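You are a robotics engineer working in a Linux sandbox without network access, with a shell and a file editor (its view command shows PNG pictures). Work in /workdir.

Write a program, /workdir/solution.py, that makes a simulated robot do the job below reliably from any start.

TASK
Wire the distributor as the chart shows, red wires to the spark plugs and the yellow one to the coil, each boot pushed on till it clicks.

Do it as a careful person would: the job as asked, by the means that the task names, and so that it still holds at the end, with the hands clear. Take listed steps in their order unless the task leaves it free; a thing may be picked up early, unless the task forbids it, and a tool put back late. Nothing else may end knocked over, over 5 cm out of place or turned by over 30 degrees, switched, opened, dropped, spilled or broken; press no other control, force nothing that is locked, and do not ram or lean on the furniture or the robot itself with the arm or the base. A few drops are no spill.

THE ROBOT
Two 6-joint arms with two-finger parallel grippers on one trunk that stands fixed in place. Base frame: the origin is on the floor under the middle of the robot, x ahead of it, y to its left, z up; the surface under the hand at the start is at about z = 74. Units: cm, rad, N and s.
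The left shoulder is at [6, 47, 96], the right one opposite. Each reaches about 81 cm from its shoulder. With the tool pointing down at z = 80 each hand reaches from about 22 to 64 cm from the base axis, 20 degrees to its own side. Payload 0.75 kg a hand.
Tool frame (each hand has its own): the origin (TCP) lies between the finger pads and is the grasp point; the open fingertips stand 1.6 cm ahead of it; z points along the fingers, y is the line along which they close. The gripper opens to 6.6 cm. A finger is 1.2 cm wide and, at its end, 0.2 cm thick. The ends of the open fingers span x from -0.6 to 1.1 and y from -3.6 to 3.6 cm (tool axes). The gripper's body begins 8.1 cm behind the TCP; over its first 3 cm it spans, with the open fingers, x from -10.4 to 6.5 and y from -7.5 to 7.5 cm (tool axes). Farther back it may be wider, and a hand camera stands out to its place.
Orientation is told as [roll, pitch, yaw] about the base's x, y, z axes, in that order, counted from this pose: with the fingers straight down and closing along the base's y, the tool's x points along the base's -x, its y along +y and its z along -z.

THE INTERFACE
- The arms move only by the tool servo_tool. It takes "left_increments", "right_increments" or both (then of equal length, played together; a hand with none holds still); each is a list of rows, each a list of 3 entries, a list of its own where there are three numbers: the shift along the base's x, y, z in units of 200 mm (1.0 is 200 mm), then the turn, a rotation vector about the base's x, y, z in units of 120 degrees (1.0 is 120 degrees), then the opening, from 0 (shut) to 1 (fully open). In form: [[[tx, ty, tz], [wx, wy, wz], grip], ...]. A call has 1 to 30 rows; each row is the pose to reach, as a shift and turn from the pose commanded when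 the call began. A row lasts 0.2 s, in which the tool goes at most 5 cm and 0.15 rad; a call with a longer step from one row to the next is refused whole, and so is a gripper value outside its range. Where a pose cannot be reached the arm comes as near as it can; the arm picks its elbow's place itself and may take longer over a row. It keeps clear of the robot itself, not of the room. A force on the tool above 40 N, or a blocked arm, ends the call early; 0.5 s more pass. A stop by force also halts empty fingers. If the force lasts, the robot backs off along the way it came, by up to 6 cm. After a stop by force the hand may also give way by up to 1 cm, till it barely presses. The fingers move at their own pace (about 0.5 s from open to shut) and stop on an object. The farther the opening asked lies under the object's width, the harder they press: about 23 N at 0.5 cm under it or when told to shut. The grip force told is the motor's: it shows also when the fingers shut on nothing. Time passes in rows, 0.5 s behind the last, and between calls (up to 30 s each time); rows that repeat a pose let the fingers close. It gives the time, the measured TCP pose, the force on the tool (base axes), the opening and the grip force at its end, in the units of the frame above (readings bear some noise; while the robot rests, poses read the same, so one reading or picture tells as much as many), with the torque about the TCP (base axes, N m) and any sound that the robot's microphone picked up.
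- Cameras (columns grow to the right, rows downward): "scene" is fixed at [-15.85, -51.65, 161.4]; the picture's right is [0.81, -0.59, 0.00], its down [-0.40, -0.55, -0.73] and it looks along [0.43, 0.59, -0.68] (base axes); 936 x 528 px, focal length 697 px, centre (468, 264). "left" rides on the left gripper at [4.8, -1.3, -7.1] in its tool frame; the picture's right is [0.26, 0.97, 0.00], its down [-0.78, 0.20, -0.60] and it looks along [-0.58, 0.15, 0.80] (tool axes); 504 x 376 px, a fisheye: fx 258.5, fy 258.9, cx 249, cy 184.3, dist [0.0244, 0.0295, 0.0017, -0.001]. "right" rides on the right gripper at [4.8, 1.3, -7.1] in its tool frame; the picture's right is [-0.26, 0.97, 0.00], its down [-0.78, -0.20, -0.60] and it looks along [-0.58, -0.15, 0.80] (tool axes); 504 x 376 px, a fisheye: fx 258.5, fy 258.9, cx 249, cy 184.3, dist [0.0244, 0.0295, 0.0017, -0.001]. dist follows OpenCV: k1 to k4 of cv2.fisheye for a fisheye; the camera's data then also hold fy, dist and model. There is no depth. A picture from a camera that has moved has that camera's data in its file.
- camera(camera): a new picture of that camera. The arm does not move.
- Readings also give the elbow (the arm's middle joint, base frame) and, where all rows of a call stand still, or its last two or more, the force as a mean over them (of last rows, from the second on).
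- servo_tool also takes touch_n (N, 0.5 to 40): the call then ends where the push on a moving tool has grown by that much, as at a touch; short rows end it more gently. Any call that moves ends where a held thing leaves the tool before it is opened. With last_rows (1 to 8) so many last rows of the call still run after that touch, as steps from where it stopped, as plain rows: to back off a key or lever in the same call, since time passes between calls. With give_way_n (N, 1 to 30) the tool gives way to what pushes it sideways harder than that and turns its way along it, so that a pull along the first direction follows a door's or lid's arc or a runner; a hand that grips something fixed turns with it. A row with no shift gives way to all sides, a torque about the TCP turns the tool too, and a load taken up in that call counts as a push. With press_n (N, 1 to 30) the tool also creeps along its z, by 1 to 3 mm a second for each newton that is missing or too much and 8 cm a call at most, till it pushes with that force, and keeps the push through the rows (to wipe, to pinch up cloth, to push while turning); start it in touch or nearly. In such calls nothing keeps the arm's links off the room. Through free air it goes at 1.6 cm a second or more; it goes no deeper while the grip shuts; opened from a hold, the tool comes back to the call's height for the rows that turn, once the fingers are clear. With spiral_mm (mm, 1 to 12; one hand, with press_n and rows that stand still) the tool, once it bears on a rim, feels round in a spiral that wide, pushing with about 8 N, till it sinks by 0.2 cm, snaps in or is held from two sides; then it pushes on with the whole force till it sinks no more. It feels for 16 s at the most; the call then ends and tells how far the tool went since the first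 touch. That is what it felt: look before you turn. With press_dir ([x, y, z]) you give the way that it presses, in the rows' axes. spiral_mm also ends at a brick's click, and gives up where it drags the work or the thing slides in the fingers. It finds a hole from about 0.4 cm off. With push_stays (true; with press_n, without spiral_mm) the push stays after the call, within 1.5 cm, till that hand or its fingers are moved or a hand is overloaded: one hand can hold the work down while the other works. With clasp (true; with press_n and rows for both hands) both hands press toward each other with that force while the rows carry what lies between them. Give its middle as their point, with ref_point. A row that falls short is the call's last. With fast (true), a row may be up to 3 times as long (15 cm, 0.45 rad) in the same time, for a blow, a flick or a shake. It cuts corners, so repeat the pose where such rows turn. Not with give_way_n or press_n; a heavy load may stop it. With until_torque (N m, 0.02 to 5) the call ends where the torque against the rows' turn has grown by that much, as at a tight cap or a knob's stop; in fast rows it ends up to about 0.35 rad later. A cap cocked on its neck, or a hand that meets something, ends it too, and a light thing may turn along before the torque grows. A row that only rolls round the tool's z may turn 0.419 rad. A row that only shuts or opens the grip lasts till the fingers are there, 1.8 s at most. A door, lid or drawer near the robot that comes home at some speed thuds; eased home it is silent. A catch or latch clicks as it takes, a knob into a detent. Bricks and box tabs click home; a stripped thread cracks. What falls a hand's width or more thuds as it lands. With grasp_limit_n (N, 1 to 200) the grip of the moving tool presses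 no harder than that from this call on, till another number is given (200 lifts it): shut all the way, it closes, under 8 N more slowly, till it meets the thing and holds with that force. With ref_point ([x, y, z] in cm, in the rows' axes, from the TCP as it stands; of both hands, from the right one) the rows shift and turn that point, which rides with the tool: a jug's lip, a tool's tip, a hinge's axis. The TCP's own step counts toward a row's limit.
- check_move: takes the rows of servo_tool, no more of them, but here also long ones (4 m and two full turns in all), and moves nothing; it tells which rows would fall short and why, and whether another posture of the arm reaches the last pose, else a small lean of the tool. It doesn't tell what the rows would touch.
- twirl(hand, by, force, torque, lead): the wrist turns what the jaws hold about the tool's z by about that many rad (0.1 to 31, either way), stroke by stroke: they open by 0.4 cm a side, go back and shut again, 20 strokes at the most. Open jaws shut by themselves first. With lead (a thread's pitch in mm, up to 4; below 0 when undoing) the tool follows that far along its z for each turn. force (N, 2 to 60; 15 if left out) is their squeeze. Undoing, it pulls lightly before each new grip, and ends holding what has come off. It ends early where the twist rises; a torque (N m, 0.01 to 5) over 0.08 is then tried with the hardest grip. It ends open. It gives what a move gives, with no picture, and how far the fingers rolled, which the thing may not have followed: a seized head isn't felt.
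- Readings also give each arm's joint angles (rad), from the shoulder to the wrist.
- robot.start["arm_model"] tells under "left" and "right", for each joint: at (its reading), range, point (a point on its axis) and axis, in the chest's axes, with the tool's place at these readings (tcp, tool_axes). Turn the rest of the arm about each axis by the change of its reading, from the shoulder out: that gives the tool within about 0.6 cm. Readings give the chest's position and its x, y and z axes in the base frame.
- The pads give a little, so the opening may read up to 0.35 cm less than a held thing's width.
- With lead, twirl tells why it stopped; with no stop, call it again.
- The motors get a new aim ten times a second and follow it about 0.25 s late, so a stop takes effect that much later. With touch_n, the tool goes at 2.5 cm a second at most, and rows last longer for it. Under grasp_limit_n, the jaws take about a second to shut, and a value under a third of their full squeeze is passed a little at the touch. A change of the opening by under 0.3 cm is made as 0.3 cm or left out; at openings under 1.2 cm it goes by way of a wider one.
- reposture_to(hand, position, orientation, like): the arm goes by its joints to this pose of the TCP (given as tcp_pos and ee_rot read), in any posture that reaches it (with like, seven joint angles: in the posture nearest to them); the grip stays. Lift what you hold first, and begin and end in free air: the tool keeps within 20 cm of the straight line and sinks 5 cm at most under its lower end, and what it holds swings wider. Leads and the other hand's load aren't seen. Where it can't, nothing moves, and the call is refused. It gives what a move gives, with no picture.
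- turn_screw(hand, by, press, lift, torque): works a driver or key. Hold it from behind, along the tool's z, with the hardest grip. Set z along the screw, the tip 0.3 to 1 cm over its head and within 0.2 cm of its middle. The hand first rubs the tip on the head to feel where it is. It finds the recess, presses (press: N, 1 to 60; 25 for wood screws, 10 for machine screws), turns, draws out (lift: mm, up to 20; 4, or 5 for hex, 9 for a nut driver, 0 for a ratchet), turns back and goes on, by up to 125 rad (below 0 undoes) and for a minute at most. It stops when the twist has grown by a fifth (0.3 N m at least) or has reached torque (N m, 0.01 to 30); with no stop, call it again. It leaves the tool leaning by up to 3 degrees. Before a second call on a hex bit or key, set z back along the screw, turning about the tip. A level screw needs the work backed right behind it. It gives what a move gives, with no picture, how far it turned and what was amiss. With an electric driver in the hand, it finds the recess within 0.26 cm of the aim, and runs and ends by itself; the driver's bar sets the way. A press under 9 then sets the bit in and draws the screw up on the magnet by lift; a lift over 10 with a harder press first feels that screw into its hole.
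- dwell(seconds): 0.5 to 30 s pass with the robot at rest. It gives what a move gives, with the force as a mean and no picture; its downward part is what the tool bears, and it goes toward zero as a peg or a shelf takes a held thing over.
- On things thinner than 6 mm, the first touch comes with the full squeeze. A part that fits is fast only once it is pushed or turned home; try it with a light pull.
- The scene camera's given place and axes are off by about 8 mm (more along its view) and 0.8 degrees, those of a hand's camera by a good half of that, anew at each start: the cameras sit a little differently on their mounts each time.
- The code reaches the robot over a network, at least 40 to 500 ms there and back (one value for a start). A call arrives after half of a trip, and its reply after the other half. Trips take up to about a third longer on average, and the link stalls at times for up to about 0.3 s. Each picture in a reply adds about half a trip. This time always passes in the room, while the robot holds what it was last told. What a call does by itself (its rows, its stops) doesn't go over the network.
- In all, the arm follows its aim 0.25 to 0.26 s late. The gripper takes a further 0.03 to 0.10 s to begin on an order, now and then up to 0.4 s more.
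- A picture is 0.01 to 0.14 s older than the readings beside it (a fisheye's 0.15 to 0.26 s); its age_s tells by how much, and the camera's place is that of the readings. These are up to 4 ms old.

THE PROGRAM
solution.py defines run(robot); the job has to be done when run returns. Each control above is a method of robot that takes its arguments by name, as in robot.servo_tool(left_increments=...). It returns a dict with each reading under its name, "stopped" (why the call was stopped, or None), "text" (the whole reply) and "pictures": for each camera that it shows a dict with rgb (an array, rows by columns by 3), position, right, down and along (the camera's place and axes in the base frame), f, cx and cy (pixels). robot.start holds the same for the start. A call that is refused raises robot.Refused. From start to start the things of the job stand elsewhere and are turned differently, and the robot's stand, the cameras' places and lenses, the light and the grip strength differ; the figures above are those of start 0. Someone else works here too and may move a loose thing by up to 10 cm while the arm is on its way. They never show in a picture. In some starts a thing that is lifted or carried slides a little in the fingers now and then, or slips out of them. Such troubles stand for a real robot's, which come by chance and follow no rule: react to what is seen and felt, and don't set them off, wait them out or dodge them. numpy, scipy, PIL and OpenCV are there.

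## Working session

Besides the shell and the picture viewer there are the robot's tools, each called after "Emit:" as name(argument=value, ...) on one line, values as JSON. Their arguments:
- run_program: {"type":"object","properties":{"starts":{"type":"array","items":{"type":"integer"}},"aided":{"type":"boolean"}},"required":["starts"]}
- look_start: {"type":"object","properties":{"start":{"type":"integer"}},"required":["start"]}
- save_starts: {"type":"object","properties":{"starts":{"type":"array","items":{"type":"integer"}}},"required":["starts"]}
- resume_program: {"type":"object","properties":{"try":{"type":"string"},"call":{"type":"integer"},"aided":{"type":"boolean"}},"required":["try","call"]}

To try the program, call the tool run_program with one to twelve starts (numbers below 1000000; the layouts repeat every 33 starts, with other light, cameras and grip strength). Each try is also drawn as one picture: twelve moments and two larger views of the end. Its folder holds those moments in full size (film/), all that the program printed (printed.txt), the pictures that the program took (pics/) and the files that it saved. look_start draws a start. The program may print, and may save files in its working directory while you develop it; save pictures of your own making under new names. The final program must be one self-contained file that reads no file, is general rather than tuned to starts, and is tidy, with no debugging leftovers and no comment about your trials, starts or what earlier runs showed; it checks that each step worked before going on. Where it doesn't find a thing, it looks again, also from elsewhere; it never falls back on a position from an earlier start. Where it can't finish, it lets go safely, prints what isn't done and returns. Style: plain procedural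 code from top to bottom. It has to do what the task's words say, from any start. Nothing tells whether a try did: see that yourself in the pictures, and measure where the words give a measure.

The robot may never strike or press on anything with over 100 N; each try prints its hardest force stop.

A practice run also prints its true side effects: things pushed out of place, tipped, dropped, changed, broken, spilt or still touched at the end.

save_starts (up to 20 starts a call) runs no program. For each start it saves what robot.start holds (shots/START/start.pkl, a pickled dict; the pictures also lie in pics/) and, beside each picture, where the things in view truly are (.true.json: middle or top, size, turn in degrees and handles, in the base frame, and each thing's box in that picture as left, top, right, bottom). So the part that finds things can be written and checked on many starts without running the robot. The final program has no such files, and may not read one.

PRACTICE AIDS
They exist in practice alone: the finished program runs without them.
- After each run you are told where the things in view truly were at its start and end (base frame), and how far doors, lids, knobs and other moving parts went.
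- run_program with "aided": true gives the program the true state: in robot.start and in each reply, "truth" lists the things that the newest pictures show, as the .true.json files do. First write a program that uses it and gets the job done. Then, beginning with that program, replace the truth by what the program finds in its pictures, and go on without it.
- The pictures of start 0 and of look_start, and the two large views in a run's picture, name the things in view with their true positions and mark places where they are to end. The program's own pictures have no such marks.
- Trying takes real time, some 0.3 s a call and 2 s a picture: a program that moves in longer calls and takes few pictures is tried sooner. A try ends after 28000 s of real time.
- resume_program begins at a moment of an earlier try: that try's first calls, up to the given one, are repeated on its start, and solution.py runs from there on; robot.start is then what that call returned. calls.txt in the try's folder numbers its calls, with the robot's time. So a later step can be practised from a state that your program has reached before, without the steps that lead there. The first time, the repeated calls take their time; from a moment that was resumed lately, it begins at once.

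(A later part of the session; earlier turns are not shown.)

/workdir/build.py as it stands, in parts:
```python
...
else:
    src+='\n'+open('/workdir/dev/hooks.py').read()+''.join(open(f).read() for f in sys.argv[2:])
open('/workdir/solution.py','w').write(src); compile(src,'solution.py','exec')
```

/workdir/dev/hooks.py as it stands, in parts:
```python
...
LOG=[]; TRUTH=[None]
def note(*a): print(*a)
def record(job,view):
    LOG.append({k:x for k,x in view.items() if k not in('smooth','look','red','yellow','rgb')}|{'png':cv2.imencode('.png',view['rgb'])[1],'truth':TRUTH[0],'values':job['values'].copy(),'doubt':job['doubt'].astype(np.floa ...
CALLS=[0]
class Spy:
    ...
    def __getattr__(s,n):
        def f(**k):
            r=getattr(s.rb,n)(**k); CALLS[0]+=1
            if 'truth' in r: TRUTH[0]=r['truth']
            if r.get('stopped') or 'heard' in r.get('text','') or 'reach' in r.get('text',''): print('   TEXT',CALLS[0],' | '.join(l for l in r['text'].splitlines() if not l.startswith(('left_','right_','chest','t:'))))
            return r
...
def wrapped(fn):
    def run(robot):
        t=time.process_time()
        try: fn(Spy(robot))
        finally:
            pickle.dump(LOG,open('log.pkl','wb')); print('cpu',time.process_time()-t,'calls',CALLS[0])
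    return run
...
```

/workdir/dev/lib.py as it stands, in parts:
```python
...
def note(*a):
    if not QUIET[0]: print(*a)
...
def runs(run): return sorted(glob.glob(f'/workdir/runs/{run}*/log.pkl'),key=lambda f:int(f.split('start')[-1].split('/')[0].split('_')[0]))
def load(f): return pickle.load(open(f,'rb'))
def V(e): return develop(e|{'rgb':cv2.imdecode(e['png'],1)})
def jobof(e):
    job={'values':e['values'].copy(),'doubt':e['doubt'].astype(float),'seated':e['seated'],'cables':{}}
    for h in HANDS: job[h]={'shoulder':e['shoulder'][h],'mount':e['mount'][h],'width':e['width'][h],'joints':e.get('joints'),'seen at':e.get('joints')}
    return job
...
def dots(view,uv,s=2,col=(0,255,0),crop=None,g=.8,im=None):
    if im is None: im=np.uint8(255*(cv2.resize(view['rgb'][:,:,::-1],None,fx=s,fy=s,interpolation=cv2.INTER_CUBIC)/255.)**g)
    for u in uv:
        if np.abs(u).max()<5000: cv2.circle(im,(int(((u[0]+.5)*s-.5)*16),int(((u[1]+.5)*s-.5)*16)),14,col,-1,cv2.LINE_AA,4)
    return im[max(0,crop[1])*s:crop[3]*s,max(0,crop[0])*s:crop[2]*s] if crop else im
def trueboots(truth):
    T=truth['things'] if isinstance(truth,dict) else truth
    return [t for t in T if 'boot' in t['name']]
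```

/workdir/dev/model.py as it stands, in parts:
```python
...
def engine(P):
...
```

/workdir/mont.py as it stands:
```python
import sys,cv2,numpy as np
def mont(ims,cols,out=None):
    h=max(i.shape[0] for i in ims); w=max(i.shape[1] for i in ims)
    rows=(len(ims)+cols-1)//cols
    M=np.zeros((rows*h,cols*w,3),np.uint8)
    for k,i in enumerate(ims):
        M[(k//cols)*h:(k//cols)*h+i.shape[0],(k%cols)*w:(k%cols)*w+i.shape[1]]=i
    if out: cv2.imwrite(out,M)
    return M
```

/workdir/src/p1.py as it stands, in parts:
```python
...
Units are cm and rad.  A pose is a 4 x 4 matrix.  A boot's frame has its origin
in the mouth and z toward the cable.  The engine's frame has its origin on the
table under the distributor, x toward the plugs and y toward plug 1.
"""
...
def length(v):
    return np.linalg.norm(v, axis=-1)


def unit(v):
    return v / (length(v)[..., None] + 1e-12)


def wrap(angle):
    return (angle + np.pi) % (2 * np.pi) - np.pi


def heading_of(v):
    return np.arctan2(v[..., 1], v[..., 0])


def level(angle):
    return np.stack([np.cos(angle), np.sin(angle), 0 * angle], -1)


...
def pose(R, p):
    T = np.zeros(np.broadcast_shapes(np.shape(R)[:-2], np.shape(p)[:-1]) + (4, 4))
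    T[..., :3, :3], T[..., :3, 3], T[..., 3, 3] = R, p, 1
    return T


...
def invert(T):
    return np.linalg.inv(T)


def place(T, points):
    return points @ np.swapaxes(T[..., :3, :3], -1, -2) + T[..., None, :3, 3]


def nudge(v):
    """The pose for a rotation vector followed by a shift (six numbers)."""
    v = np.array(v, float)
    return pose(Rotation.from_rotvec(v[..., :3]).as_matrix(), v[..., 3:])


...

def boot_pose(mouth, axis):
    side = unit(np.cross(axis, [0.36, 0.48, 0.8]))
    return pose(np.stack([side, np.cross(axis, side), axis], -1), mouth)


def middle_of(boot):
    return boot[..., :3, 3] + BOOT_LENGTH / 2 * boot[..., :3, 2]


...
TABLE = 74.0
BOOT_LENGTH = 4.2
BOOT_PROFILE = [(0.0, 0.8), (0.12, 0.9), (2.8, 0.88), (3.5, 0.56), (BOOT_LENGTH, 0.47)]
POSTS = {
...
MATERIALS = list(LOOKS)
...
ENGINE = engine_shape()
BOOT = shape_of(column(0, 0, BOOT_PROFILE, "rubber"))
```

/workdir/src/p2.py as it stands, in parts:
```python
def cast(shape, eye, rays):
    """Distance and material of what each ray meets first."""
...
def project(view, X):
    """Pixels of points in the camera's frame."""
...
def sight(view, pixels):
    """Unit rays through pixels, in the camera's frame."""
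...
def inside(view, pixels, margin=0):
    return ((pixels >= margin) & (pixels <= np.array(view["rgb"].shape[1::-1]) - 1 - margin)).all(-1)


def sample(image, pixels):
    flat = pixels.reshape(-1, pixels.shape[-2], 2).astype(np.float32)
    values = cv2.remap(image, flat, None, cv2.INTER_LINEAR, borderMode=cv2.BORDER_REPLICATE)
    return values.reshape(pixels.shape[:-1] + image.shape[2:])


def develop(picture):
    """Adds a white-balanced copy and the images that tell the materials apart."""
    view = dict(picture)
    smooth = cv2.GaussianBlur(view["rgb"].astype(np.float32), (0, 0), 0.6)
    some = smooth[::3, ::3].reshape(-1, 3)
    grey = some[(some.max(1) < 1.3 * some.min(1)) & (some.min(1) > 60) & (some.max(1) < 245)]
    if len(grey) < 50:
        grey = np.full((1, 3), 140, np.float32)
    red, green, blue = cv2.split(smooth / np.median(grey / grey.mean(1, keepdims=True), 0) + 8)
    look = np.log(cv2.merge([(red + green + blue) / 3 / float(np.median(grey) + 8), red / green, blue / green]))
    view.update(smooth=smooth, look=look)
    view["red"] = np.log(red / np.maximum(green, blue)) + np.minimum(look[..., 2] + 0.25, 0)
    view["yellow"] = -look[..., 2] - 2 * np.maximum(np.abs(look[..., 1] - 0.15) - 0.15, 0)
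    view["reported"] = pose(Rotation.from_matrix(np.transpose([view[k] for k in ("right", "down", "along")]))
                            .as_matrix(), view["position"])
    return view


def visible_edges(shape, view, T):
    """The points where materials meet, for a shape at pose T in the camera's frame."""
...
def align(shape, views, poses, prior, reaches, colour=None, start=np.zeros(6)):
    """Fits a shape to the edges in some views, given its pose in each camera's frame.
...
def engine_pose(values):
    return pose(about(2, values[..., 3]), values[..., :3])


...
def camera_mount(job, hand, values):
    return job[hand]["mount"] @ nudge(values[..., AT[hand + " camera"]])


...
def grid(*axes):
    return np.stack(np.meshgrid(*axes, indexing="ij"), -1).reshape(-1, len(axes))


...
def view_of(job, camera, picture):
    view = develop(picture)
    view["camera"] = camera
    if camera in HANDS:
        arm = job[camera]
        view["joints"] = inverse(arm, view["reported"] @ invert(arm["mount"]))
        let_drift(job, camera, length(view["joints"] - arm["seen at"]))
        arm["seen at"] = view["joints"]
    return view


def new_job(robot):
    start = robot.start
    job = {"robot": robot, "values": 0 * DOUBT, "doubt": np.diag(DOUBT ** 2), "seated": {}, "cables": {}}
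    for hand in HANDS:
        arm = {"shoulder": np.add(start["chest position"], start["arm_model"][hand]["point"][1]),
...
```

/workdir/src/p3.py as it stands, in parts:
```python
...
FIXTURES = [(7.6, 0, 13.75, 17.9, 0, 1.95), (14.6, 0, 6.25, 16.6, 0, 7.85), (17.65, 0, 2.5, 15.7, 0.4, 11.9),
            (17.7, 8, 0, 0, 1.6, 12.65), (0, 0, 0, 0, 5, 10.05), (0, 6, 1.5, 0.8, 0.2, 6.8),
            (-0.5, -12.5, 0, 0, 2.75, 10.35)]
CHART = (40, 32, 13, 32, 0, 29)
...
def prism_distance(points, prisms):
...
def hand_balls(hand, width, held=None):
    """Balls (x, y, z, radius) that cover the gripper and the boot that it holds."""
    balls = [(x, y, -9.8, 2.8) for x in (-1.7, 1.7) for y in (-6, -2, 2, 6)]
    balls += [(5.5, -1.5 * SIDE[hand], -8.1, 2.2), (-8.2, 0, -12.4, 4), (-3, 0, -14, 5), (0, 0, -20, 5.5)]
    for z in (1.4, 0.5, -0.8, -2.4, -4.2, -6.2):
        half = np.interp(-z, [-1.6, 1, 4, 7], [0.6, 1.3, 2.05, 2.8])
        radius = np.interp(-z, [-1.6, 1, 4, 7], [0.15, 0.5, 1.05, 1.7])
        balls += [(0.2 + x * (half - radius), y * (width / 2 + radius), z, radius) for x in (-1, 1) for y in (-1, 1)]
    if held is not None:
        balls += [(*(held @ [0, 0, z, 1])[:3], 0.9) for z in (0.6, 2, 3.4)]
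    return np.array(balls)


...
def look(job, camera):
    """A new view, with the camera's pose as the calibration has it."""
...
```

```bash
cd /workdir && python - <<'EOF'
s=open('dev/hooks.py').read()
s=s.replace("def note(*a): print(*a)","NOTES=open('notes.txt','w',buffering=1)\ndef note(*a): print(*a,file=NOTES)").replace("print('   TEXT'","note('   TEXT'").replace("print('cpu'","note('cpu'")
open('dev/hooks.py','w').write(s)
EOF
grep -h TEXT runs/012_*/printed.txt | cut -c1-260 | sort | uniq | head -8; cd dev; cat > t13.py <<'EOF'
from lib import *
for s in (14,2):
    for e in load(f'../runs/012_start{s}/log.pkl')[9:17]: print(e['camera'],e['joints'])
L=load('../runs/012_start32/log.pkl'); v=V(L[0]); job=jobof(L[0])
T=invert(v['pose'])@engine_pose(job['values']); e=visible_edges(ENGINE,v,T)
cv2.imwrite('../v/a.png',dots(v,project(v,place(T,e[0])),1))
EOF
python t13.py; grep -h "track" ../runs/012_start{1,2,3,4,5,11,12,13,14,23,28}/printed.txt | tr -d '[]' | awk '{printf "%s %s %.2f %s; ",$2,$4,$5/$6,$8} NR%18==0{print ""}' | cut -c1-200 | head -12
```

```text
right [ 1.37  0.63  1.27 -0.7   0.84  1.9 ]
right [0.86 0.45 1.78 1.97 0.29 2.33]
right [ 1.38  0.62  1.35 -1.18  0.9  -0.7 ]
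right [0.73 1.01 0.46 0.59 1.54 0.09]
right [0.68 0.78 1.06 1.01 1.02 2.44]
right [0.74 0.23 1.5  0.12 1.65 0.75]
right [0.54 0.81 0.51 0.09 2.06 0.6 ]
right [0.82 0.49 1.44 0.14 1.44 0.77]
right [ 1.33  0.43  1.59 -0.77  0.73  1.99]
right [0.79 0.32 1.99 2.13 0.39 2.21]
right [ 1.35  0.44  1.66 -1.23  0.81 -0.51]
right [ 0.64  0.79  0.9   0.69  1.41 -0.06]
right [0.58 0.65 1.32 1.14 1.03 2.3 ]
right [0.62 0.11 1.67 0.17 1.59 0.66]
right [0.43 0.6  0.91 0.13 1.89 0.51]
right [0.71 0.36 1.65 0.2  1.35 0.71]
scene 16.3 0.86 1.1; left 22.1 0.75 5.0; left 14.0 0.69 3.1; left 7.1 0.71 3.0; left 3.9 0.59 2.4; left 3.1 0.50 0.2; left 2.6 0.10 0.1; left 2.6 0.40 0.1; left 2.7 0.31 0.3; right 19.3 0.71 3.6; righ
scene 17.0 0.67 0.3; left 22.2 0.66 6.3; left 14.3 0.53 4.5; left 7.3 0.63 1.3; left 4.1 0.52 0.7; left 3.0 0.44 0.5; left 2.5 0.10 0.4; left 2.5 0.40 0.6; left 2.7 0.29 0.5; right 20.4 0.71 5.7; righ
scene 14.6 0.88 0.5; left 21.0 0.69 5.9; left 14.6 0.63 2.8; left 7.1 0.65 2.5; left 3.9 0.53 2.9; left 2.9 0.50 0.7; left 2.3 0.14 0.9; left 2.4 0.49 1.2; left 2.6 0.32 1.1; right 21.0 0.73 1.3; righ
scene 16.0 0.87 0.1; left 22.7 0.65 3.1; left 14.6 0.57 5.6; left 7.1 0.64 0.7; left 4.2 0.51 0.8; left 3.0 0.47 0.4; left 2.5 0.22 0.5; left 2.2 0.39 0.1; left 2.8 0.28 0.2; right 21.4 0.72 2.1; righ
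left 21.2 0.72 10.3; left 14.5 0.58 1.3; left 7.0 0.73 1.7; left 3.8 0.53 0.8; left 2.8 0.46 0.3; left 2.4 0.20 0.1; left 2.2 0.50 0.2; left 2.6 0.34 0.1; right 20.3 0.71 1.2; right 14.8 0.70 2.1; rig
left 21.6 0.70 2.1; left 14.3 0.55 0.2; left 7.2 0.71 1.3; left 4.0 0.51 1.1; left 2.9 0.51 0.8; left 2.4 0.12 0.0; left 2.4 0.37 0.1; left 2.7 0.31 0.1; right 20.5 0.66 2.0; right 14.3 0.64 1.0; righ
left 21.9 0.70 1.4; left 14.3 0.54 3.8; left 7.1 0.66 1.5; left 4.0 0.48 0.9; left 3.0 0.44 0.3; left 2.5 0.15 0.2; left 2.5 0.38 0.5; left 2.7 0.32 0.2; right 20.3 0.75 2.7; right 15.2 0.71 2.4; righ
left 22.8 0.66 4.1; left 14.4 0.60 1.3; left 7.1 0.67 2.1; left 3.8 0.62 1.6; left 3.0 0.47 0.8; left 2.5 0.12 0.1; left 2.5 0.45 0.1; left 2.8 0.23 0.1; right 20.3 0.70 4.6; right 14.9 0.67 4.7; righ
left 21.4 0.70 3.8; left 14.8 0.64 2.1; left 7.3 0.72 0.8; left 4.2 0.57 2.4; left 3.0 0.48 0.4; left 2.4 0.13 1.4; left 2.4 0.43 1.6; left 2.7 0.27 1.1; right 21.4 0.71 5.7; right 14.4 0.70 7.7; righ
left 21.8 0.66 1.5; left 14.1 0.55 1.5; left 7.0 0.61 2.1; left 3.7 0.54 1.5; left 2.8 0.45 0.6; left 2.4 0.11 0.6; left 2.5 0.45 0.9; left 2.7 0.16 0.9; right 19.9 0.67 2.0; right 14.6 0.68 1.8; righ
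left 21.6 0.69 2.5; left 13.9 0.56 4.1; left 7.2 0.64 2.0; left 3.8 0.54 0.3; left 3.0 0.42 0.1; left 2.5 0.16 0.2; left 2.5 0.40 0.3; left 2.7 0.27 0.1; right 19.3 0.70 1.1; right 14.7 0.72 2.9; righ
```

View /workdir/v/a.png

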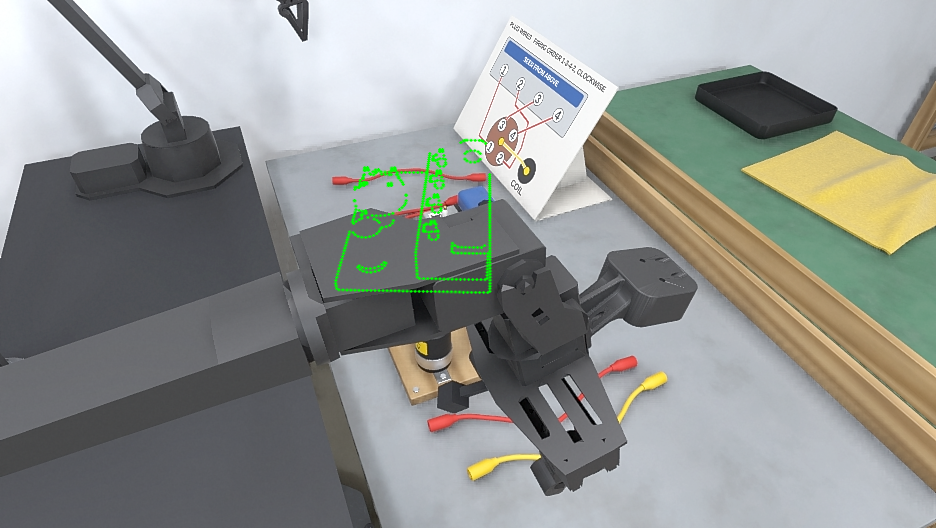

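```bash
cd /workdir && head -12 runs/012_start32/printed.txt | cut -c1-400; head -3 runs/012_start32/calls.txt | cut -c1-300; head -5 runs/012_start28/printed.txt | cut -c1-300; python -c "
import pickle
st=pickle.load(open('shots/32/start.pkl','rb')); print(st['right_joint angles'])
for s in range(33): print(pickle.load(open(f'shots/{s}/start.pkl','rb'))['right_joint angles'][4],end=' ')"
```

```text
  cmd right 16 t 3.8 F [9.9 0.8 6.4] w 6.59 None 
   miss mrad [-0.44 -0.47  8.58 -3.96 -7.11  0.15] moved [-936.72 -864.37  808.98   -0.14 -159.61 -936.67]
  cmd left 12 t 6.8 F [10.6 -1.4  6. ] w 6.59 None 
   miss mrad [-2.53  0.99  9.69  6.98 -3.68 -0.54] moved [ 708.24 -551.79  472.2     0.54 -131.8   708.21]
track scene blur 15.0 [11] [504] chi2 0.1
[36.8  25.6  74.   -0.42]
  route [0 0 1] lack 0.0
  cmd left 12 t 10.4 F [-1.5  0.4  5.7] w 6.59 None 
   miss mrad [  0.08   3.1    0.26 -14.81   2.01  12.17] moved [0. 0. 0. 0. 0. 0.]
track left blur 28.0 [59] [841] chi2 2.3
  route [0 0 1] lack 0.0
  cmd left 30 t 17.4 F [ 0.9 -1.   5.8] w 6.59 None 
1 3.8 s servo_tool
2 6.8 s servo_tool
3 6.9 s camera
  cmd right 17 t 4.1 F [10.6  1.1  6.5] w 6.61 None 
   miss mrad [ 0.09  0.86 12.92 -6.71 -7.79 -0.88] moved [-1071.61  -835.1    960.02    -0.38  -338.8  -1069.65]
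  cmd left 13 t 7.4 F [10.6 -1.2  7.5] w 6.61 None 
   miss mrad [-1.19  3.42  5.08  0.61  1.5  -3.22] moved [ 875.18 -541.62  474.77   -1.93 -143.27  875.16]
track scene blur 15.4 [337] [722] chi2 0.3
[0.937, 0.442, 0.0, 1.124, 0.002, 1.592, 0.935]
-0.002 0.002 0.0 0.002 0.0 0.0 0.0 -0.002 0.002 0.0 0.0 0.0 0.0 -0.002 0.002 0.002 0.0 0.0 0.002 0.0 0.002 0.0 0.002 0.002 0.0 0.002 0.002 0.0 0.0 0.0 0.0 0.0 0.002 
```

```bash
cd /workdir && python - <<'EOF'
s=open('src/p1.py').read()
s=s.replace('''BOOT_LENGTH = 4.2
''','''FINGER = np.array([(-7.0, 2.8, 3.4), (-4.0, 2.05, 2.1), (-1.0, 1.3, 1.0), (1.6, 0.6, 0.25)])  # z, half width, thickness
BOOT_LENGTH = 4.2
''')
open('src/p1.py','w').write(s)
s=open('src/p2.py').read()
s=s.replace('''    return ((pixels >= margin) & (pixels <= np.array(view["rgb"].shape[1::-1]) - 1 - margin)).all(-1)
''','''    """Whether pixels lie in the picture and not behind the fingers."""
    within = ((pixels >= margin) & (pixels <= np.array(view["rgb"].shape[1::-1]) - 1 - margin)).all(-1)
    return within & (sample(view["fingers"], pixels) == 0)
''')
s=s.replace('''    view.update(smooth=smooth, look=look)
''','''    view.update(smooth=smooth, look=look, fingers=np.zeros(red.shape, np.uint8))
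''')
s=s.replace('''        arm["seen at"] = view["joints"]
''','''        arm["seen at"] = view["joints"]
        to_camera = invert(camera_mount(job, camera, job["values"]))
        for side in (-1, 1):
            corners = [(0.2 + x * half, side * (arm["width"] / 2 + y * thick), z)
                       for z, half, thick in FINGER for x in (-1, 1) for y in (0, 1)]
            pixels = project(view, place(to_camera, np.array(corners)))
            cv2.fillConvexPoly(view["fingers"], cv2.convexHull(pixels.astype(np.int32)), 1)
''')
open('src/p2.py','w').write(s)
s=open('src/p3.py').read()
s=s.replace('''        half = np.interp(-z, [-1.6, 1, 4, 7], [0.6, 1.3, 2.05, 2.8])
        radius = np.interp(-z, [-1.6, 1, 4, 7], [0.15, 0.5, 1.05, 1.7])
''','''        half, radius = np.interp(z, FINGER[:, 0], FINGER[:, 1]), np.interp(z, FINGER[:, 0], FINGER[:, 2]) / 2
''')
open('src/p3.py','w').write(s)
s=open('dev/hooks.py').read()
s=s.replace("'yellow','rgb')","'yellow','rgb','fingers')")
open('dev/hooks.py','w').write(s)
s=open('dev/lib.py').read()
s=s.replace("def V(e): return develop(e|{'rgb':cv2.imdecode(e['png'],1)})","def V(e): return view_of(jobof(e),e['camera'],e|{'rgb':cv2.imdecode(e['png'],1)})")
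open('dev/lib.py','w').write(s)
EOF
cd dev; cat > t14.py <<'EOF'
from lib import *
ims=[]
for f,k in zip(runs('012')[:11],[6,8,16,8,14,16,7,2,16,10,8]):
    L=load(f); v=V(L[min(k,len(L)-2)])
    im=v['rgb'][:,:,::-1].copy(); 
    cs,_=cv2.findContours(v['fingers'],0,1); cv2.drawContours(im,cs,-1,(0,255,0),1)
    m=np.dstack([np.clip(v['yellow'],0,1.2)/1.2*0,np.clip(v['yellow'],0,1.5)/1.5,np.clip(v['red'],0,1.5)/1.5])
    if len(ims)<12: ims+=[im,np.uint8(255*m)]
    out=[]
    for e in L:
        v=V(e)
        for t in trueboots(e['truth']):
            uv=project(v,place(invert(v['pose']),np.array([t['centre']])+[0,0,.2]))
            if inside(v,uv,5)[0]: out.append((t['name'][0]=='r',sample(v[t['name'].split()[0]],uv)[0]))
        T=invert(v['pose'])@engine_pose(e['values']); eye=invert(T)[:3,3]
        P=np.random.default_rng(0).uniform([-6,-17,2],[20,17,10],(3000,3)); r=unit(P-eye); far,mat=cast(ENGINE,eye,r); uv=project(v,place(T,P)); ok=inside(v,uv,2)
        for m_,key,c in((2,'wood','yellow'),(3,'maroon','red'),(4,'wood','red'),(5,'brass','yellow')):
            q=ok&(mat==MATERIALS.index(key))
            if q.sum()>5: out+=[(m_,x) for x in sample(v[c],uv[q])]
    out=np.array(out,float); print(f[8:19],*[n+' '+str(np.percentile(out[out[:,0]==i,1],p)) for i,n,p in((1,'red',[15,50]),(3,'maroon',[50,95]),(0,'yel',[15,50]),(2,'woodY',[50,95]),(5,'brass',[50]))])
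mont([cv2.resize(i,None,fx=.75,fy=.75,interpolation=cv2.INTER_AREA) for i in ims],4,'../v/a.png')
EOF
python t14.py
```

```text
/runs/012_s red [-0.04  1.08] maroon [0.55 0.7 ] yel [-0.13  0.74] woodY [0.32 0.39] brass [0.57]
/runs/012_s red [0.01 1.09] maroon [0.54 0.69] yel [0.45 1.08] woodY [0.31 0.39] brass [0.58]
/runs/012_s red [0.05 1.14] maroon [0.53 0.7 ] yel [0.21 1.27] woodY [0.29 0.36] brass [0.6]
/runs/012_s red [0.51 1.13] maroon [0.51 0.68] yel [-0.38  0.86] woodY [0.3  0.37] brass [0.58]
/runs/012_s red [0.5  1.14] maroon [0.53 0.71] yel [0.16 0.74] woodY [0.3  0.38] brass [0.58]
/runs/012_s red [-0.01  1.08] maroon [0.57 0.71] yel [0.02 0.71] woodY [0.31 0.39] brass [0.55]
/runs/012_s red [0.54 1.15] maroon [0.55 0.7 ] yel [0.23 0.89] woodY [0.31 0.38] brass [0.56]
/runs/012_s red [-0.    1.08] maroon [0.54 0.7 ] yel [0.48 0.84] woodY [0.31 0.38] brass [0.61]
/runs/012_s red [0.01 1.04] maroon [0.53 0.69] yel [-0.23  0.18] woodY [0.3  0.37] brass [0.59]
/runs/012_s red [0.06 1.14] maroon [0.52 0.69] yel [-0.01  1.06] woodY [0.3  0.38] brass [0.62]
/runs/012_s red [0.04 1.07] maroon [0.54 0.69] yel [0.03 0.73] woodY [0.3 0.4] brass [0.59]
```

View /workdir/v/a.png

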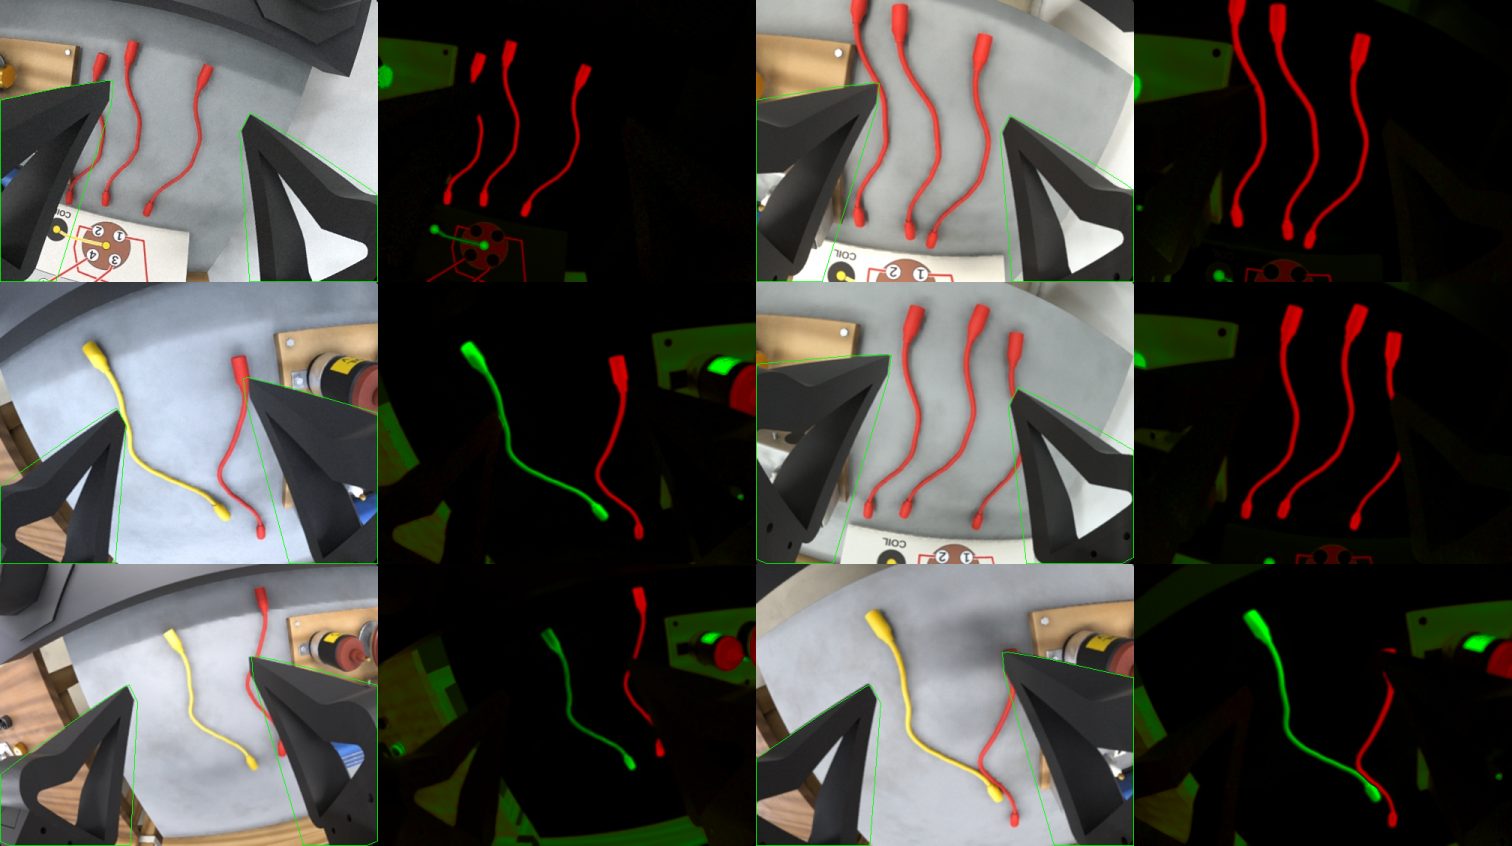

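```bash
cd /workdir/dev; cat > t15.py <<'EOF'
from lib import *
for f in runs('012')[:11]:
    L=load(f); Y=[];W=[];R=[]
    for e in L[1:-1]:
        v=V(e)
        for t in trueboots(e['truth']):
            X=place(invert(v['pose']),np.array([t['centre']])+[0,0,.2]); uv=project(v,X)
            if inside(v,uv,5)[0] and length(X[0])<42:
                l=sample(v['look'],uv+np.random.default_rng(0).uniform(-3,3,(20,2)))
                if t['name'][0]=='y' and np.median(l[:,2])<-.3 and np.median(l[:,1])<.25: Y.append(np.median(l,0))
        T=invert(v['pose'])@engine_pose(e['values']); eye=invert(T)[:3,3]
        P=np.random.default_rng(0).uniform([-6,-17,2],[20,17,10],(1000,3)); r=unit(P-eye); far,mat=cast(ENGINE,eye,r); uv=project(v,place(T,P)); q=inside(v,uv,2)&(mat==2)
        if q.sum()>5: W+=list(sample(v['look'],uv[q]))
    Y=np.array(Y);W=np.array(W); print(f[17:19],len(Y),Y[Y[:,2].argmax()],Y[Y[:,2].argmin()],'wood',np.percentile(W,[10,50],axis=0)[:,1:].T.ravel())
EOF
python t15.py
```

```text
_s 4 [ 0.16  0.06 -0.52] [ 0.02  0.07 -0.76] wood [ 0.15  0.2  -0.37 -0.31]
_s 6 [ 0.01  0.07 -0.83] [-0.2   0.21 -1.63] wood [ 0.14  0.2  -0.37 -0.31]
_s 5 [-0.05  0.12 -0.89] [-0.12  0.2  -1.45] wood [ 0.14  0.2  -0.34 -0.29]
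_s 5 [ 0.01  0.08 -0.84] [ 0.03  0.19 -1.45] wood [ 0.14  0.2  -0.36 -0.3 ]
_s 4 [ 0.28  0.02 -0.38] [ 0.08  0.1  -0.95] wood [ 0.14  0.2  -0.37 -0.3 ]
_s 4 [ 0.15  0.02 -0.76] [-0.06  0.17 -1.2 ] wood [ 0.14  0.2  -0.37 -0.29]
_s 3 [ 0.08  0.05 -0.74] [ 0.08  0.05 -0.83] wood [ 0.13  0.2  -0.35 -0.3 ]
_s 3 [ 0.09  0.14 -1.12] [ 0.01  0.15 -1.19] wood [ 0.15  0.21 -0.37 -0.31]
_s 2 [ 0.13  0.08 -1.02] [ 0.12  0.14 -1.07] wood [ 0.14  0.21 -0.36 -0.31]
_s 3 [ 0.03  0.13 -1.01] [-0.09  0.19 -1.46] wood [ 0.14  0.2  -0.36 -0.3 ]
_s 4 [-0.02 -0.03 -0.72] [-0.14  0.12 -1.55] wood [ 0.12  0.2  -0.37 -0.31]
```

```bash
cd /workdir; sed -n 1,60p dev/e5.py | cut -c1-220 | tail -22; grep -n -B7 -A2 "snap" runs/009_start0/printed.txt | cut -c1-200 | head -30; head -14 runs/011_start0/printed.txt | cut -c1-120
```

```text
def extra(r):
    return [l for l in r['text'].split('\n') if not l.startswith(('t:','left_','right_','chest','left joints','right joints'))]
def run(robot):
    D=Dev(robot); D.grip['left']=0
    D.r=robot.dwell(seconds=.5)
    T=np.array([28.8,17.8,86.5])
    def tb():
        D.cam('left'); b=near(D,D.pose('left')[0]); print(fmt(b),D.pose('left')[0],D.r['left_contact_force'],D.r['left_width'],extra(D.r)); return b
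    for dz in (3.5,3.2,3.0):
        b=tb(); D.rel('left',T+[0,0,dz]-b['centre'])
    b=tb(); D.cam('right')
    for i in range(14):
        e=(T-b['centre'])*.7
        D.rel('left',[e[0],e[1],-.4]); b=tb()
        if 'click' in D.r['text'] or D.r['stopped']: break
    D.cam('right')
    D.rel('left',[0,0,1.]); tb()
    D.rel('left',grip=.45,hold=2); tb()
    R=D.pose('left')[1]
    D.rel('left',-R[:,2]*6); tb(); D.cam('right'); D.keep(robot.dwell(seconds=3),'');D.cam('scene'); D.cam('left'); D.cam('right'); print([fmt(b) for b in D.boots()])
    D.save()
8-[28.9, 17.7, 88.8] y-88 t2 [26.93 16.74 88.63] [0.1, -2.8, 5.2] 1.71 []
9-[28.8, 17.8, 88.4] y-88 t2 [26.83 16.89 88.25] [0.7, -2.1, 4.7] 1.71 []
10-[28.8, 17.8, 88.1] y-88 t2 [26.84 16.9  87.86] [-0.2, -2.2, 4.6] 1.71 []
11-[28.8, 17.6, 87.8] y-88 t2 [26.81 16.69 87.59] [0.6, -1.0, 4.8] 1.71 []
12-[28.8, 17.6, 87.7] y-88 t2 [26.78 16.67 87.41] [-1.9, -5.3, 7.5] 1.71 []
13-[28.8, 17.6, 87.5] y-88 t2 [26.77 16.71 87.2 ] [-1.8, -4.8, 11.7] 1.71 []
14-[28.8, 17.6, 87.4] y-89 t2 [26.78 16.72 87.08] [-4.1, -6.0, 14.5] 1.71 []
15:[28.9, 17.6, 86.9] y-89 t2 [26.81 16.75 86.6 ] [-1.8, -6.0, 11.5] 1.71 ['heard: snap']
16-[28.9, 17.6, 86.9] y-89 t2 [26.81 16.75 86.56] [-2.3, -5.7, 18.3] 1.71 []
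17-[28.9, 17.6, 86.9] y-89 t1 [26.82 16.76 86.53] [-1.3, -3.5, 21.9] 1.71 []
[45.83, -36.08, 78.01] [-0.1, -1.2, 4.9] None
[45.5, -36.05, 76.24] [-7.6, -1.8, 6.5] None
[45.54, -36.04, 76.05] [-17.9, -3.8, 20.7] None
[45.65, -36.04, 76.06] [-11.6, -8.0, 17.2] None
[45.67, -36.03, 76.06] [-15.4, -9.9, 16.6] None
[45.66, -36.03, 76.06] [-14.6, -1.3, 15.9] None
[45.77, -36.02, 76.06] [-9.4, -0.6, 14.6] None
[45.76, -36.02, 76.06] [-12.0, 3.7, 12.3] None
[45.77, -36.02, 76.06] [-6.0, -2.6, 11.3] None
[45.77, -36.03, 76.06] [-2.3, -1.5, 9.6] None
[45.77, -36.02, 76.07] [1.2, -1.4, 9.7] None
[45.79, -36.02, 76.06] [-10.1, -1.9, 13.1] None
[45.87, -36.0, 76.08] [-7.3, -3.0, 8.0] None
[46.07, -35.99, 76.06] [-13.4, -1.4, 8.5] None
```

```bash
cd /workdir && python - <<'EOF'
s=open('src/p1.py').read()
s=s.replace('''def boot_pose(mouth, axis):
    side = unit(np.cross(axis, [0.36, 0.48, 0.8]))
    return pose(np.stack([side, np.cross(axis, side), axis], -1), mouth)
''','''def boot_pose(middle, axis, bow=(0.36, 0.48, 0.8)):
    axis = unit(axis)
    side = unit(np.cross(axis, bow))
    return pose(np.stack([np.cross(side, axis), side, axis], -1), middle - BOOT_LENGTH / 2 * axis)
''')
s=s.replace('''in the mouth and z toward the cable.  The engine's frame has its origin on the
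table under the distributor, x toward the plugs and y toward plug 1.''','''in the mouth, z toward the cable and x to the side to which the cable bows.
The engine's frame has its origin on the table under the distributor, x toward
the plugs and y toward plug 1.''')
open('src/p1.py','w').write(s)
s=open('src/p2.py').read()
s=s.replace('''    view["yellow"] = -look[..., 2] - 2 * np.maximum(np.abs(look[..., 1] - 0.15) - 0.15, 0)
''','''    washed_out = np.clip(smooth[..., 1] / 30 - 4.6, 1.7, 3.2)
    view["yellow"] = np.minimum(washed_out * (-look[..., 2] - 1.5 * np.abs(look[..., 1] - 0.03)), 1.3)
''')
open('src/p2.py','w').write(s)
EOF
cat > src/p4.py <<'EOF'


# --------------------------------------------------------------------- boots

BOOT_RADIUS = 0.9
TILTS = np.radians([0, 22, 40, 56])


def stencil(tilt):
    """Points just inside (weight > 0) and outside the silhouette of a boot tilted toward the eye."""
    canvas = np.zeros((81, 201), np.uint8)
    for z in np.arange(0, BOOT_LENGTH + 1.2, 0.05):
        radius = 20 * np.interp(z, *np.transpose(BOOT_PROFILE), right=0.3)
        middle = (round(100 + 20 * (z - BOOT_LENGTH / 2) * np.cos(tilt)), 40)
        cv2.ellipse(canvas, middle, (round(radius * np.sin(tilt)), round(radius)), 0, 0, 360, 1, -1)
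    depth = cv2.distanceTransform(canvas, cv2.DIST_L2, 5) - cv2.distanceTransform(1 - canvas, cv2.DIST_L2, 5)
    cells = grid(np.arange(2, 200, 7), np.arange(4, 80, 6))
    points, depth = (cells - [100, 40]) / 20, depth[cells[:, 1], cells[:, 0]] / 20
    inner = depth > 0.12
    outer = (depth < -0.15) & (depth > -0.6) & (points[:, 0] < (BOOT_LENGTH / 2 + 0.8) * np.cos(tilt))
    return points[inner | outer], (inner / inner.sum() - outer / outer.sum())[inner | outer]


STENCILS = [stencil(tilt) for tilt in TILTS]


def coverage(view, colour):
    """1 where the picture has a wire's colour, 0 where it has not."""
    return np.clip((view[colour] - 0.42) / 0.45, 0, 1)


def best_stencil(view, cover, ray, distance):
    """The silhouette that suits a blob best: its score, middle, direction and tilt."""
    right = unit(np.cross([0, 1, 0], ray))
    turn, offset, scale = grid(np.arange(0, 2 * np.pi, 0.2), [0, 0.45, 0.9, 1.35], [0.87, 1, 1.13]).T[..., None]
    along = np.cos(turn) * right + np.sin(turn) * np.cross(ray, right)
    axes = np.stack([along, np.cross(ray, along)], 1)
    best = (-1,)
    for tilt, (points, weights) in zip(TILTS, STENCILS):
        middles = scale * distance * ray + offset * np.cos(tilt) * along
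        pixels = project(view, middles[:, None] + points @ axes)
        scores = np.where(inside(view, pixels), sample(cover, pixels), 0.5) @ weights
        if scores.max() > best[0]:
            best = scores.max(), middles[scores.argmax()], along[scores.argmax()], tilt
    return best


def fit_boot(view, colour, guess, turn=0.25, spread=0.5):
    """Fits a boot to its edges, from a pose in the camera's frame; returns a sighting or None.

    A sighting has the boot's middle and axis as its state, and their covariance.
    """
    def slopes(T):
        return np.block([[np.cross(np.eye(3), middle_of(T) - T[:3, 3]).T @ T[:3, :3], T[:3, :3]],
                         [np.cross(np.eye(3), T[:3, 2]).T @ T[:3, :3], np.zeros((3, 3))]])

    distance, ray = length(middle_of(guess)), unit(middle_of(guess))
    pixel, deep = distance / view["f"], guess[:3, :3].T @ ray
    about_middle = np.eye(6)
    about_middle[3, 1], about_middle[4, 0] = -BOOT_LENGTH / 2, BOOT_LENGTH / 2
    prior = np.diag([turn, turn, 0.001, spread, spread, spread]) ** 2
    prior[3:, 3:] += np.outer(deep, deep) * (0.1 * spread * distance) ** 2
    reaches = [r for r in (14, 10, 7, 5) if r < spread / pixel] + [4, 3, 2, 2]
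    change, doubt, met, sought = align(BOOT, [view], [guess], about_middle @ prior @ about_middle.T, reaches, colour)
    if met[0] < max(10, 0.4 * sought[0]):
        return None
    T, ray = view["pose"] @ guess @ nudge(change), view["pose"][:3, :3] @ ray
    doubt = slopes(T) @ doubt @ slopes(T).T + np.diag([0.1, 0.1, 0.1, 0.03, 0.03, 0.03]) ** 2
    doubt += np.kron(np.diag([0.35 * pixel * distance, 0.1 + pixel]) ** 2, np.outer(ray, ray))
    return {"state": np.r_[middle_of(T), T[:3, 2]], "doubt": doubt, "fit": met[0] / sought[0], "view": view}


def sightings(job, view, colour):
    """For each blob that looks like a boot, what it may be: tilted toward the eye or away."""
    cover = coverage(view, colour)
    depth = cv2.distanceTransform(np.uint8(cover > 0.6), cv2.DIST_L2, 5)
    depth[view["fingers"] > 0] = 0
    eye, found = view["pose"][:3, 3], []
    for _ in range(60):
        radius, pixel = depth.max(), np.array(np.unravel_index(depth.argmax(), depth.shape)[::-1])
        if radius < 4:
            break
        cv2.circle(depth, pixel.tolist(), int(2 * radius), 0, -1)
        rays = sight(view, pixel + radius * np.array([[0, 0], [1, 0], [0, 1]]))
        distance, way = BOOT_RADIUS / length(rays[1:] - rays[0]).mean(), view["pose"][:3, :3] @ rays[0]
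        if (eye + 0.75 * distance * way)[2] < TABLE or distance < 6:
            continue
        score, middle, along, tilt = best_stencil(view, cover, rays[0], distance)
        if score < 0.55:
            continue
        axes = [np.cos(t) * along + np.sin(t) * rays[0] for t in (tilt + 0.1, -tilt - 0.1)]
        fits = [s for s in (fit_boot(view, colour, boot_pose(middle, axis)) for axis in axes) if s]
        fits = [dict(s, score=score) for s in fits if possible(job, s)]
        if fits and all(length(unit(fits[0]["state"][:3] - eye) - unit(other[0]["state"][:3] - eye)) * distance > 1
                        for other in found):
            found.append(sorted(fits, key=lambda s: -s["fit"]))
    return found


def possible(job, boot):
    """Whether a boot could be there: over the table and outside the engine."""
    middle, give = boot["state"][:3], 2.5 * np.sqrt(np.trace(boot["doubt"][:3, :3]))
    local = place(invert(engine_pose(job["values"])), middle[None])
    return middle[2] > TABLE + 0.9 - give and prism_distance(local, FIXTURES + [CHART])[0] > 0.7 - min(give, 1)


def corrected(boot, rows, values, noise):
    """A sighting with a measurement of some rows of its state added, and that one's surprise."""
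    miss, weight = values - boot["state"][rows], np.linalg.inv(boot["doubt"][np.ix_(rows, rows)] + noise)
    gain = boot["doubt"][:, rows] @ weight
    doubt = boot["doubt"] - gain @ boot["doubt"][rows]
    return dict(boot, state=boot["state"] + gain @ miss, doubt=doubt), miss @ weight @ miss


def merged(new, old):
    noise = old["doubt"] + np.diag([0.25, 0.25, 0.25, 0.05, 0.05, 0.05]) ** 2
    return corrected(new, list(range(6)), old["state"], noise)


def laid_down(boot):
    """The sighting as a boot that lies on the table, and how surprising that is."""
    return corrected(boot, [2, 5], np.array([TABLE + BOOT_RADIUS, 0]), np.diag([0.05, 0.03]) ** 2)


def trace_cable(view, colour, boot, reach):
    """Points of the cable that leaves a lying boot, as far as it can be followed."""
    cover, to_camera = np.clip(view[colour], 0, 1), invert(view["pose"])
    point, heading = boot["state"][:3] + 2.3 * boot["state"][3:], heading_of(boot["state"][3:])
    points, bends = [point], np.linspace(-0.45, 0.45, 13)
    for step in range(reach):
        point = np.r_[point[:2], TABLE + max(0.35, 0.8 - 0.1 * step)]
        ahead = point + level(heading + bends)[:, None] * np.linspace(0.4, 2.4, 6)[:, None]
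        scores = sample(cover, project(view, place(to_camera, ahead))).mean(1) - 0.3 * bends ** 2
        if scores.max() < 0.25:
            break
        heading += bends[scores.argmax()]
        point = point + level(heading)
        points.append(point)
    return np.array(points)
EOF
cd dev; cat > t16.py <<'EOF'
from lib import *
ims=[];E=[];fp=0;t0=time.time();n=0;miss=0
for f in runs('012')[:11]:
    L=load(f); allb={tuple(t['centre']):t for e in L for t in trueboots(e['truth'])}.values()
    for k,e in enumerate(L[1:-1]):
        if (k+len(f))%2 and k%8<5: continue
        v=V(e); job=jobof(e); im=None; bad=False; n+=1
        for c in('red','yellow'):
            got=[]
            for fits in sightings(job,v,c):
                b,chi=min((laid_down(s) for s in fits),key=lambda x:x[1])
                t=min(allb,key=lambda t:length(t['centre']-b['state'][:3])); d=b['state'][:3]-t['centre']; rng=length(b['state'][:3]-v['pose'][:3,3])
                raw=fits[0]['state']; da=np.degrees(wrap(2*(heading_of(b['state'][3:])-np.radians(t['yaw']+90)))/2)
                mid=[x for x in allb if abs(length(np.array(x['centre'])-t['centre'])-29.8)<.5]
                if length(d)>1.5: fp+=1; bad=True; print('FP',f[17:19],k,c,raw,'%.2f %.2f chi %.1f'%(fits[0]['fit'],fits[0]['score'],chi))
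                else: E.append([rng,*d,da,chi,length(raw[:3]-v['pose'][:3,3])-rng,fits[0]['fit'],fits[0]['score'],np.sign(b['state'][3])==np.sign(45-t['centre'][0])]); got.append(t)
                T=invert(v['pose'])@boot_pose(raw[:3],raw[3:]); im=dots(v,project(v,place(T,visible_edges(BOOT,v,T)[0]))[::3],1,im=im)
                im=dots(v,project(v,place(invert(v['pose']),trace_cable(v,c,b,14))),1,(255,0,0),im=im)
            for t in allb:
                X=place(invert(v['pose']),np.array([t['centre']])+np.array([[0,0,0],[2.5,0,0],[-2.5,0,0]]))
                if t['name'][0]==c[0] and t not in got and inside(v,project(v,X),6).all() and length(X[0])<38 and k%8>4: miss+=1; bad=True; print('miss',f[17:19],k,t['centre'],length(X[0]))
        if bad and im is not None and len(ims)<12: ims.append(im)
E=np.array(E); print(n,(time.time()-t0)/n,len(E),fp,miss)
for lo,hi in((0,27),(27,35),(35,45),(45,99)):
    q=E[(E[:,0]>lo)&(E[:,0]<=hi)]
    if len(q): print(lo,len(q),'\n',q.mean(0),'\n',q.std(0),'\n',np.abs(q).max(0))
mont([cv2.resize(i,None,fx=.75,fy=.75,interpolation=cv2.INTER_AREA) for i in ims],4,'../v/a.png')
EOF
python t16.py 2>&1 | tail -60
```

```text
FP _s 2 yellow [34.53 -6.86 77.73 -0.33  0.37  0.87] 0.72 0.96 chi 3.0
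FP _s 5 yellow [34.35 24.38 88.05  0.18  0.65  0.74] 0.87 0.74 chi 161.1
FP _s 8 yellow [32.09 -2.49 82.69  0.38 -0.78 -0.5 ] 0.60 0.92 chi 482.1
FP _s 0 yellow [26.35  7.   84.26 -0.47  0.86  0.22] 0.55 0.81 chi 316.7
FP _s 2 yellow [30.61 -1.66 77.02 -0.05  0.96  0.28] 0.76 0.91 chi 4.0
FP _s 5 yellow [31.01 28.43 86.88  0.57 -0.61 -0.55] 0.81 0.77 chi 109.8
FP _s 8 red [52.91 52.19 74.42 -0.33  0.87 -0.37] 0.96 0.98 chi 0.9
FP _s 8 yellow [28.48  2.81 82.37  0.34 -0.8  -0.49] 0.62 0.92 chi 526.4
FP _s 15 yellow [30.53  4.33 77.38 -0.41 -0.16  0.9 ] 0.51 0.96 chi 11.9
FP _s 2 yellow [40.19 -5.69 77.92 -0.32  0.36  0.87] 0.76 0.96 chi 3.7
FP _s 5 yellow [40.4  22.37 85.86  0.12  0.24  0.96] 0.63 0.60 chi 64.3
FP _s 8 yellow [37.94 -1.59 82.35  0.37 -0.77 -0.52] 0.64 0.92 chi 429.5
FP _s 8 yellow [43.9  19.13 76.07  0.77  0.63 -0.11] 0.70 0.80 chi 1.5
FP _s 8 yellow [73.7   2.95 87.61  0.04 -0.98 -0.18] 0.74 0.79 chi 385.3
FP _s 14 yellow [40.01 -0.28 76.89 -0.42 -0.14  0.9 ] 0.52 0.95 chi 7.7
FP _s 2 yellow [29.86 -4.43 78.55 -0.32  0.4   0.86] 0.75 0.95 chi 7.2
FP _s 4 red [ 15.15 -19.24  69.88  -0.77  -0.53  -0.35] 0.81 0.82 chi 6.3
FP _s 5 yellow [29.39 24.32 86.85  0.14  0.72  0.68] 0.74 0.76 chi 106.3
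FP _s 8 yellow [26.77 -0.69 83.16 -0.73 -0.15  0.66] 0.66 0.86 chi 560.9
FP _s 8 yellow [32.12 18.06 77.52  0.36  0.3  -0.88] 0.65 0.83 chi 5.3
FP _s 8 yellow [39.88 -9.12 71.24 -0.41  0.81  0.42] 0.41 0.56 chi 10.7
FP _s 15 yellow [29.71  0.07 77.32 -0.07  0.91 -0.42] 0.44 0.95 chi 10.1
FP _s 3 red [60.94 34.07 70.14 -0.88 -0.11  0.47] 0.59 0.80 chi 13.1
FP _s 3 yellow [36.55 18.01 81.76 -0.31  0.41  0.86] 0.51 0.84 chi 84.4
FP _s 5 yellow [34.07 24.52 87.75  0.51 -0.63 -0.59] 0.89 0.76 chi 141.5
miss _s 14 [56.3, -16.0, 74.9] 34.98365228064454
FP _s 15 yellow [34.91  1.1  75.83 -0.4  -0.09  0.91] 0.48 0.95 chi 4.8
FP _s 3 yellow [36.16 12.64 81.59 -0.67 -0.48 -0.57] 0.53 0.87 chi 92.8
FP _s 5 yellow [34.42 17.49 85.47  0.23  0.68  0.69] 0.66 0.74 chi 63.1
FP _s 15 yellow [34.87 -4.81 76.44 -0.36 -0.22  0.91] 0.49 0.95 chi 7.3
FP _s 5 yellow [34.91 14.41 87.29  0.54 -0.61 -0.58] 0.84 0.78 chi 117.6
FP _s 15 yellow [34.7  -9.88 76.99 -0.42 -0.13  0.9 ] 0.51 0.97 chi 32.3
FP _s 5 yellow [34.45 28.61 86.21  0.56 -0.64 -0.52] 0.68 0.80 chi 104.6
FP _s 3 yellow [31.81 12.86 82.27 -0.32  0.4   0.86] 0.55 0.83 chi 109.4
FP _s 5 yellow [29.36 16.88 85.34 -0.27 -0.58 -0.77] 0.77 0.82 chi 42.9
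FP _s 9 red [25.31 27.39 79.23 -0.05  1.    0.05] 0.83 0.67 chi 12.6
FP _s 15 yellow [29.84 -4.51 76.21 -0.34 -0.23  0.91] 0.49 0.94 chi 32.6
FP _s 15 yellow [ 67.74 -10.27  70.41   0.34  -0.28  -0.9 ] 0.61 0.55 chi 4.1
FP _s 3 yellow [32.25  7.64 81.5   0.37 -0.44 -0.82] 0.56 0.86 chi 77.9
FP _s 5 yellow [29.21 15.15 88.23  0.16  0.64  0.75] 0.90 0.79 chi 172.8
FP _s 9 red [13.12 31.05 68.52 -0.12  0.97 -0.2 ] 0.91 0.69 chi 8.0
FP _s 13 yellow [ 29.83 -10.12  76.78  -0.35  -0.25   0.9 ] 0.46 0.93 chi 4.5
FP _s 15 yellow [ 29.87 -10.3   77.65  -0.39  -0.22   0.89] 0.61 0.85 chi 44.9
119 0.23957048143659318 327 51 1
0 53 
 [24.1  -0.08  0.01  0.    0.16  2.47 -0.2   0.94  0.94  1.  ] 
 [1.15 0.48 0.31 0.   1.01 3.   0.7  0.07 0.1  0.  ] 
 [26.78  1.23  0.63  0.    4.45 17.97  3.21  1.    1.    1.  ]
27 90 
 [33.3  -0.08  0.04  0.    0.13  2.57 -0.05  0.95  0.96  0.99] 
 [1.73 0.53 0.41 0.   2.07 3.1  1.79 0.09 0.07 0.1 ] 
 [34.92  1.46  1.13  0.   11.93 17.47  6.64  1.    1.    1.  ]
35 109 
 [38.92 -0.13  0.02 -0.    0.3   1.02  0.74  0.96  0.95  0.99] 
 [3.41 0.5  0.45 0.   2.46 1.96 1.67 0.06 0.05 0.1 ] 
 [44.96  1.47  1.29  0.   15.77 14.7   6.02  1.    1.    1.  ]
45 75 
 [53.65 -0.19  0.13  0.   -1.07  2.43 -0.16  0.92  0.91  0.92] 
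 [ 5.4   0.55  0.48  0.   10.91  7.07  3.86  0.09  0.08  0.27] 
 [64.09  1.37  1.36  0.02 66.24 61.52 18.58  1.    0.99  1.  ]
```

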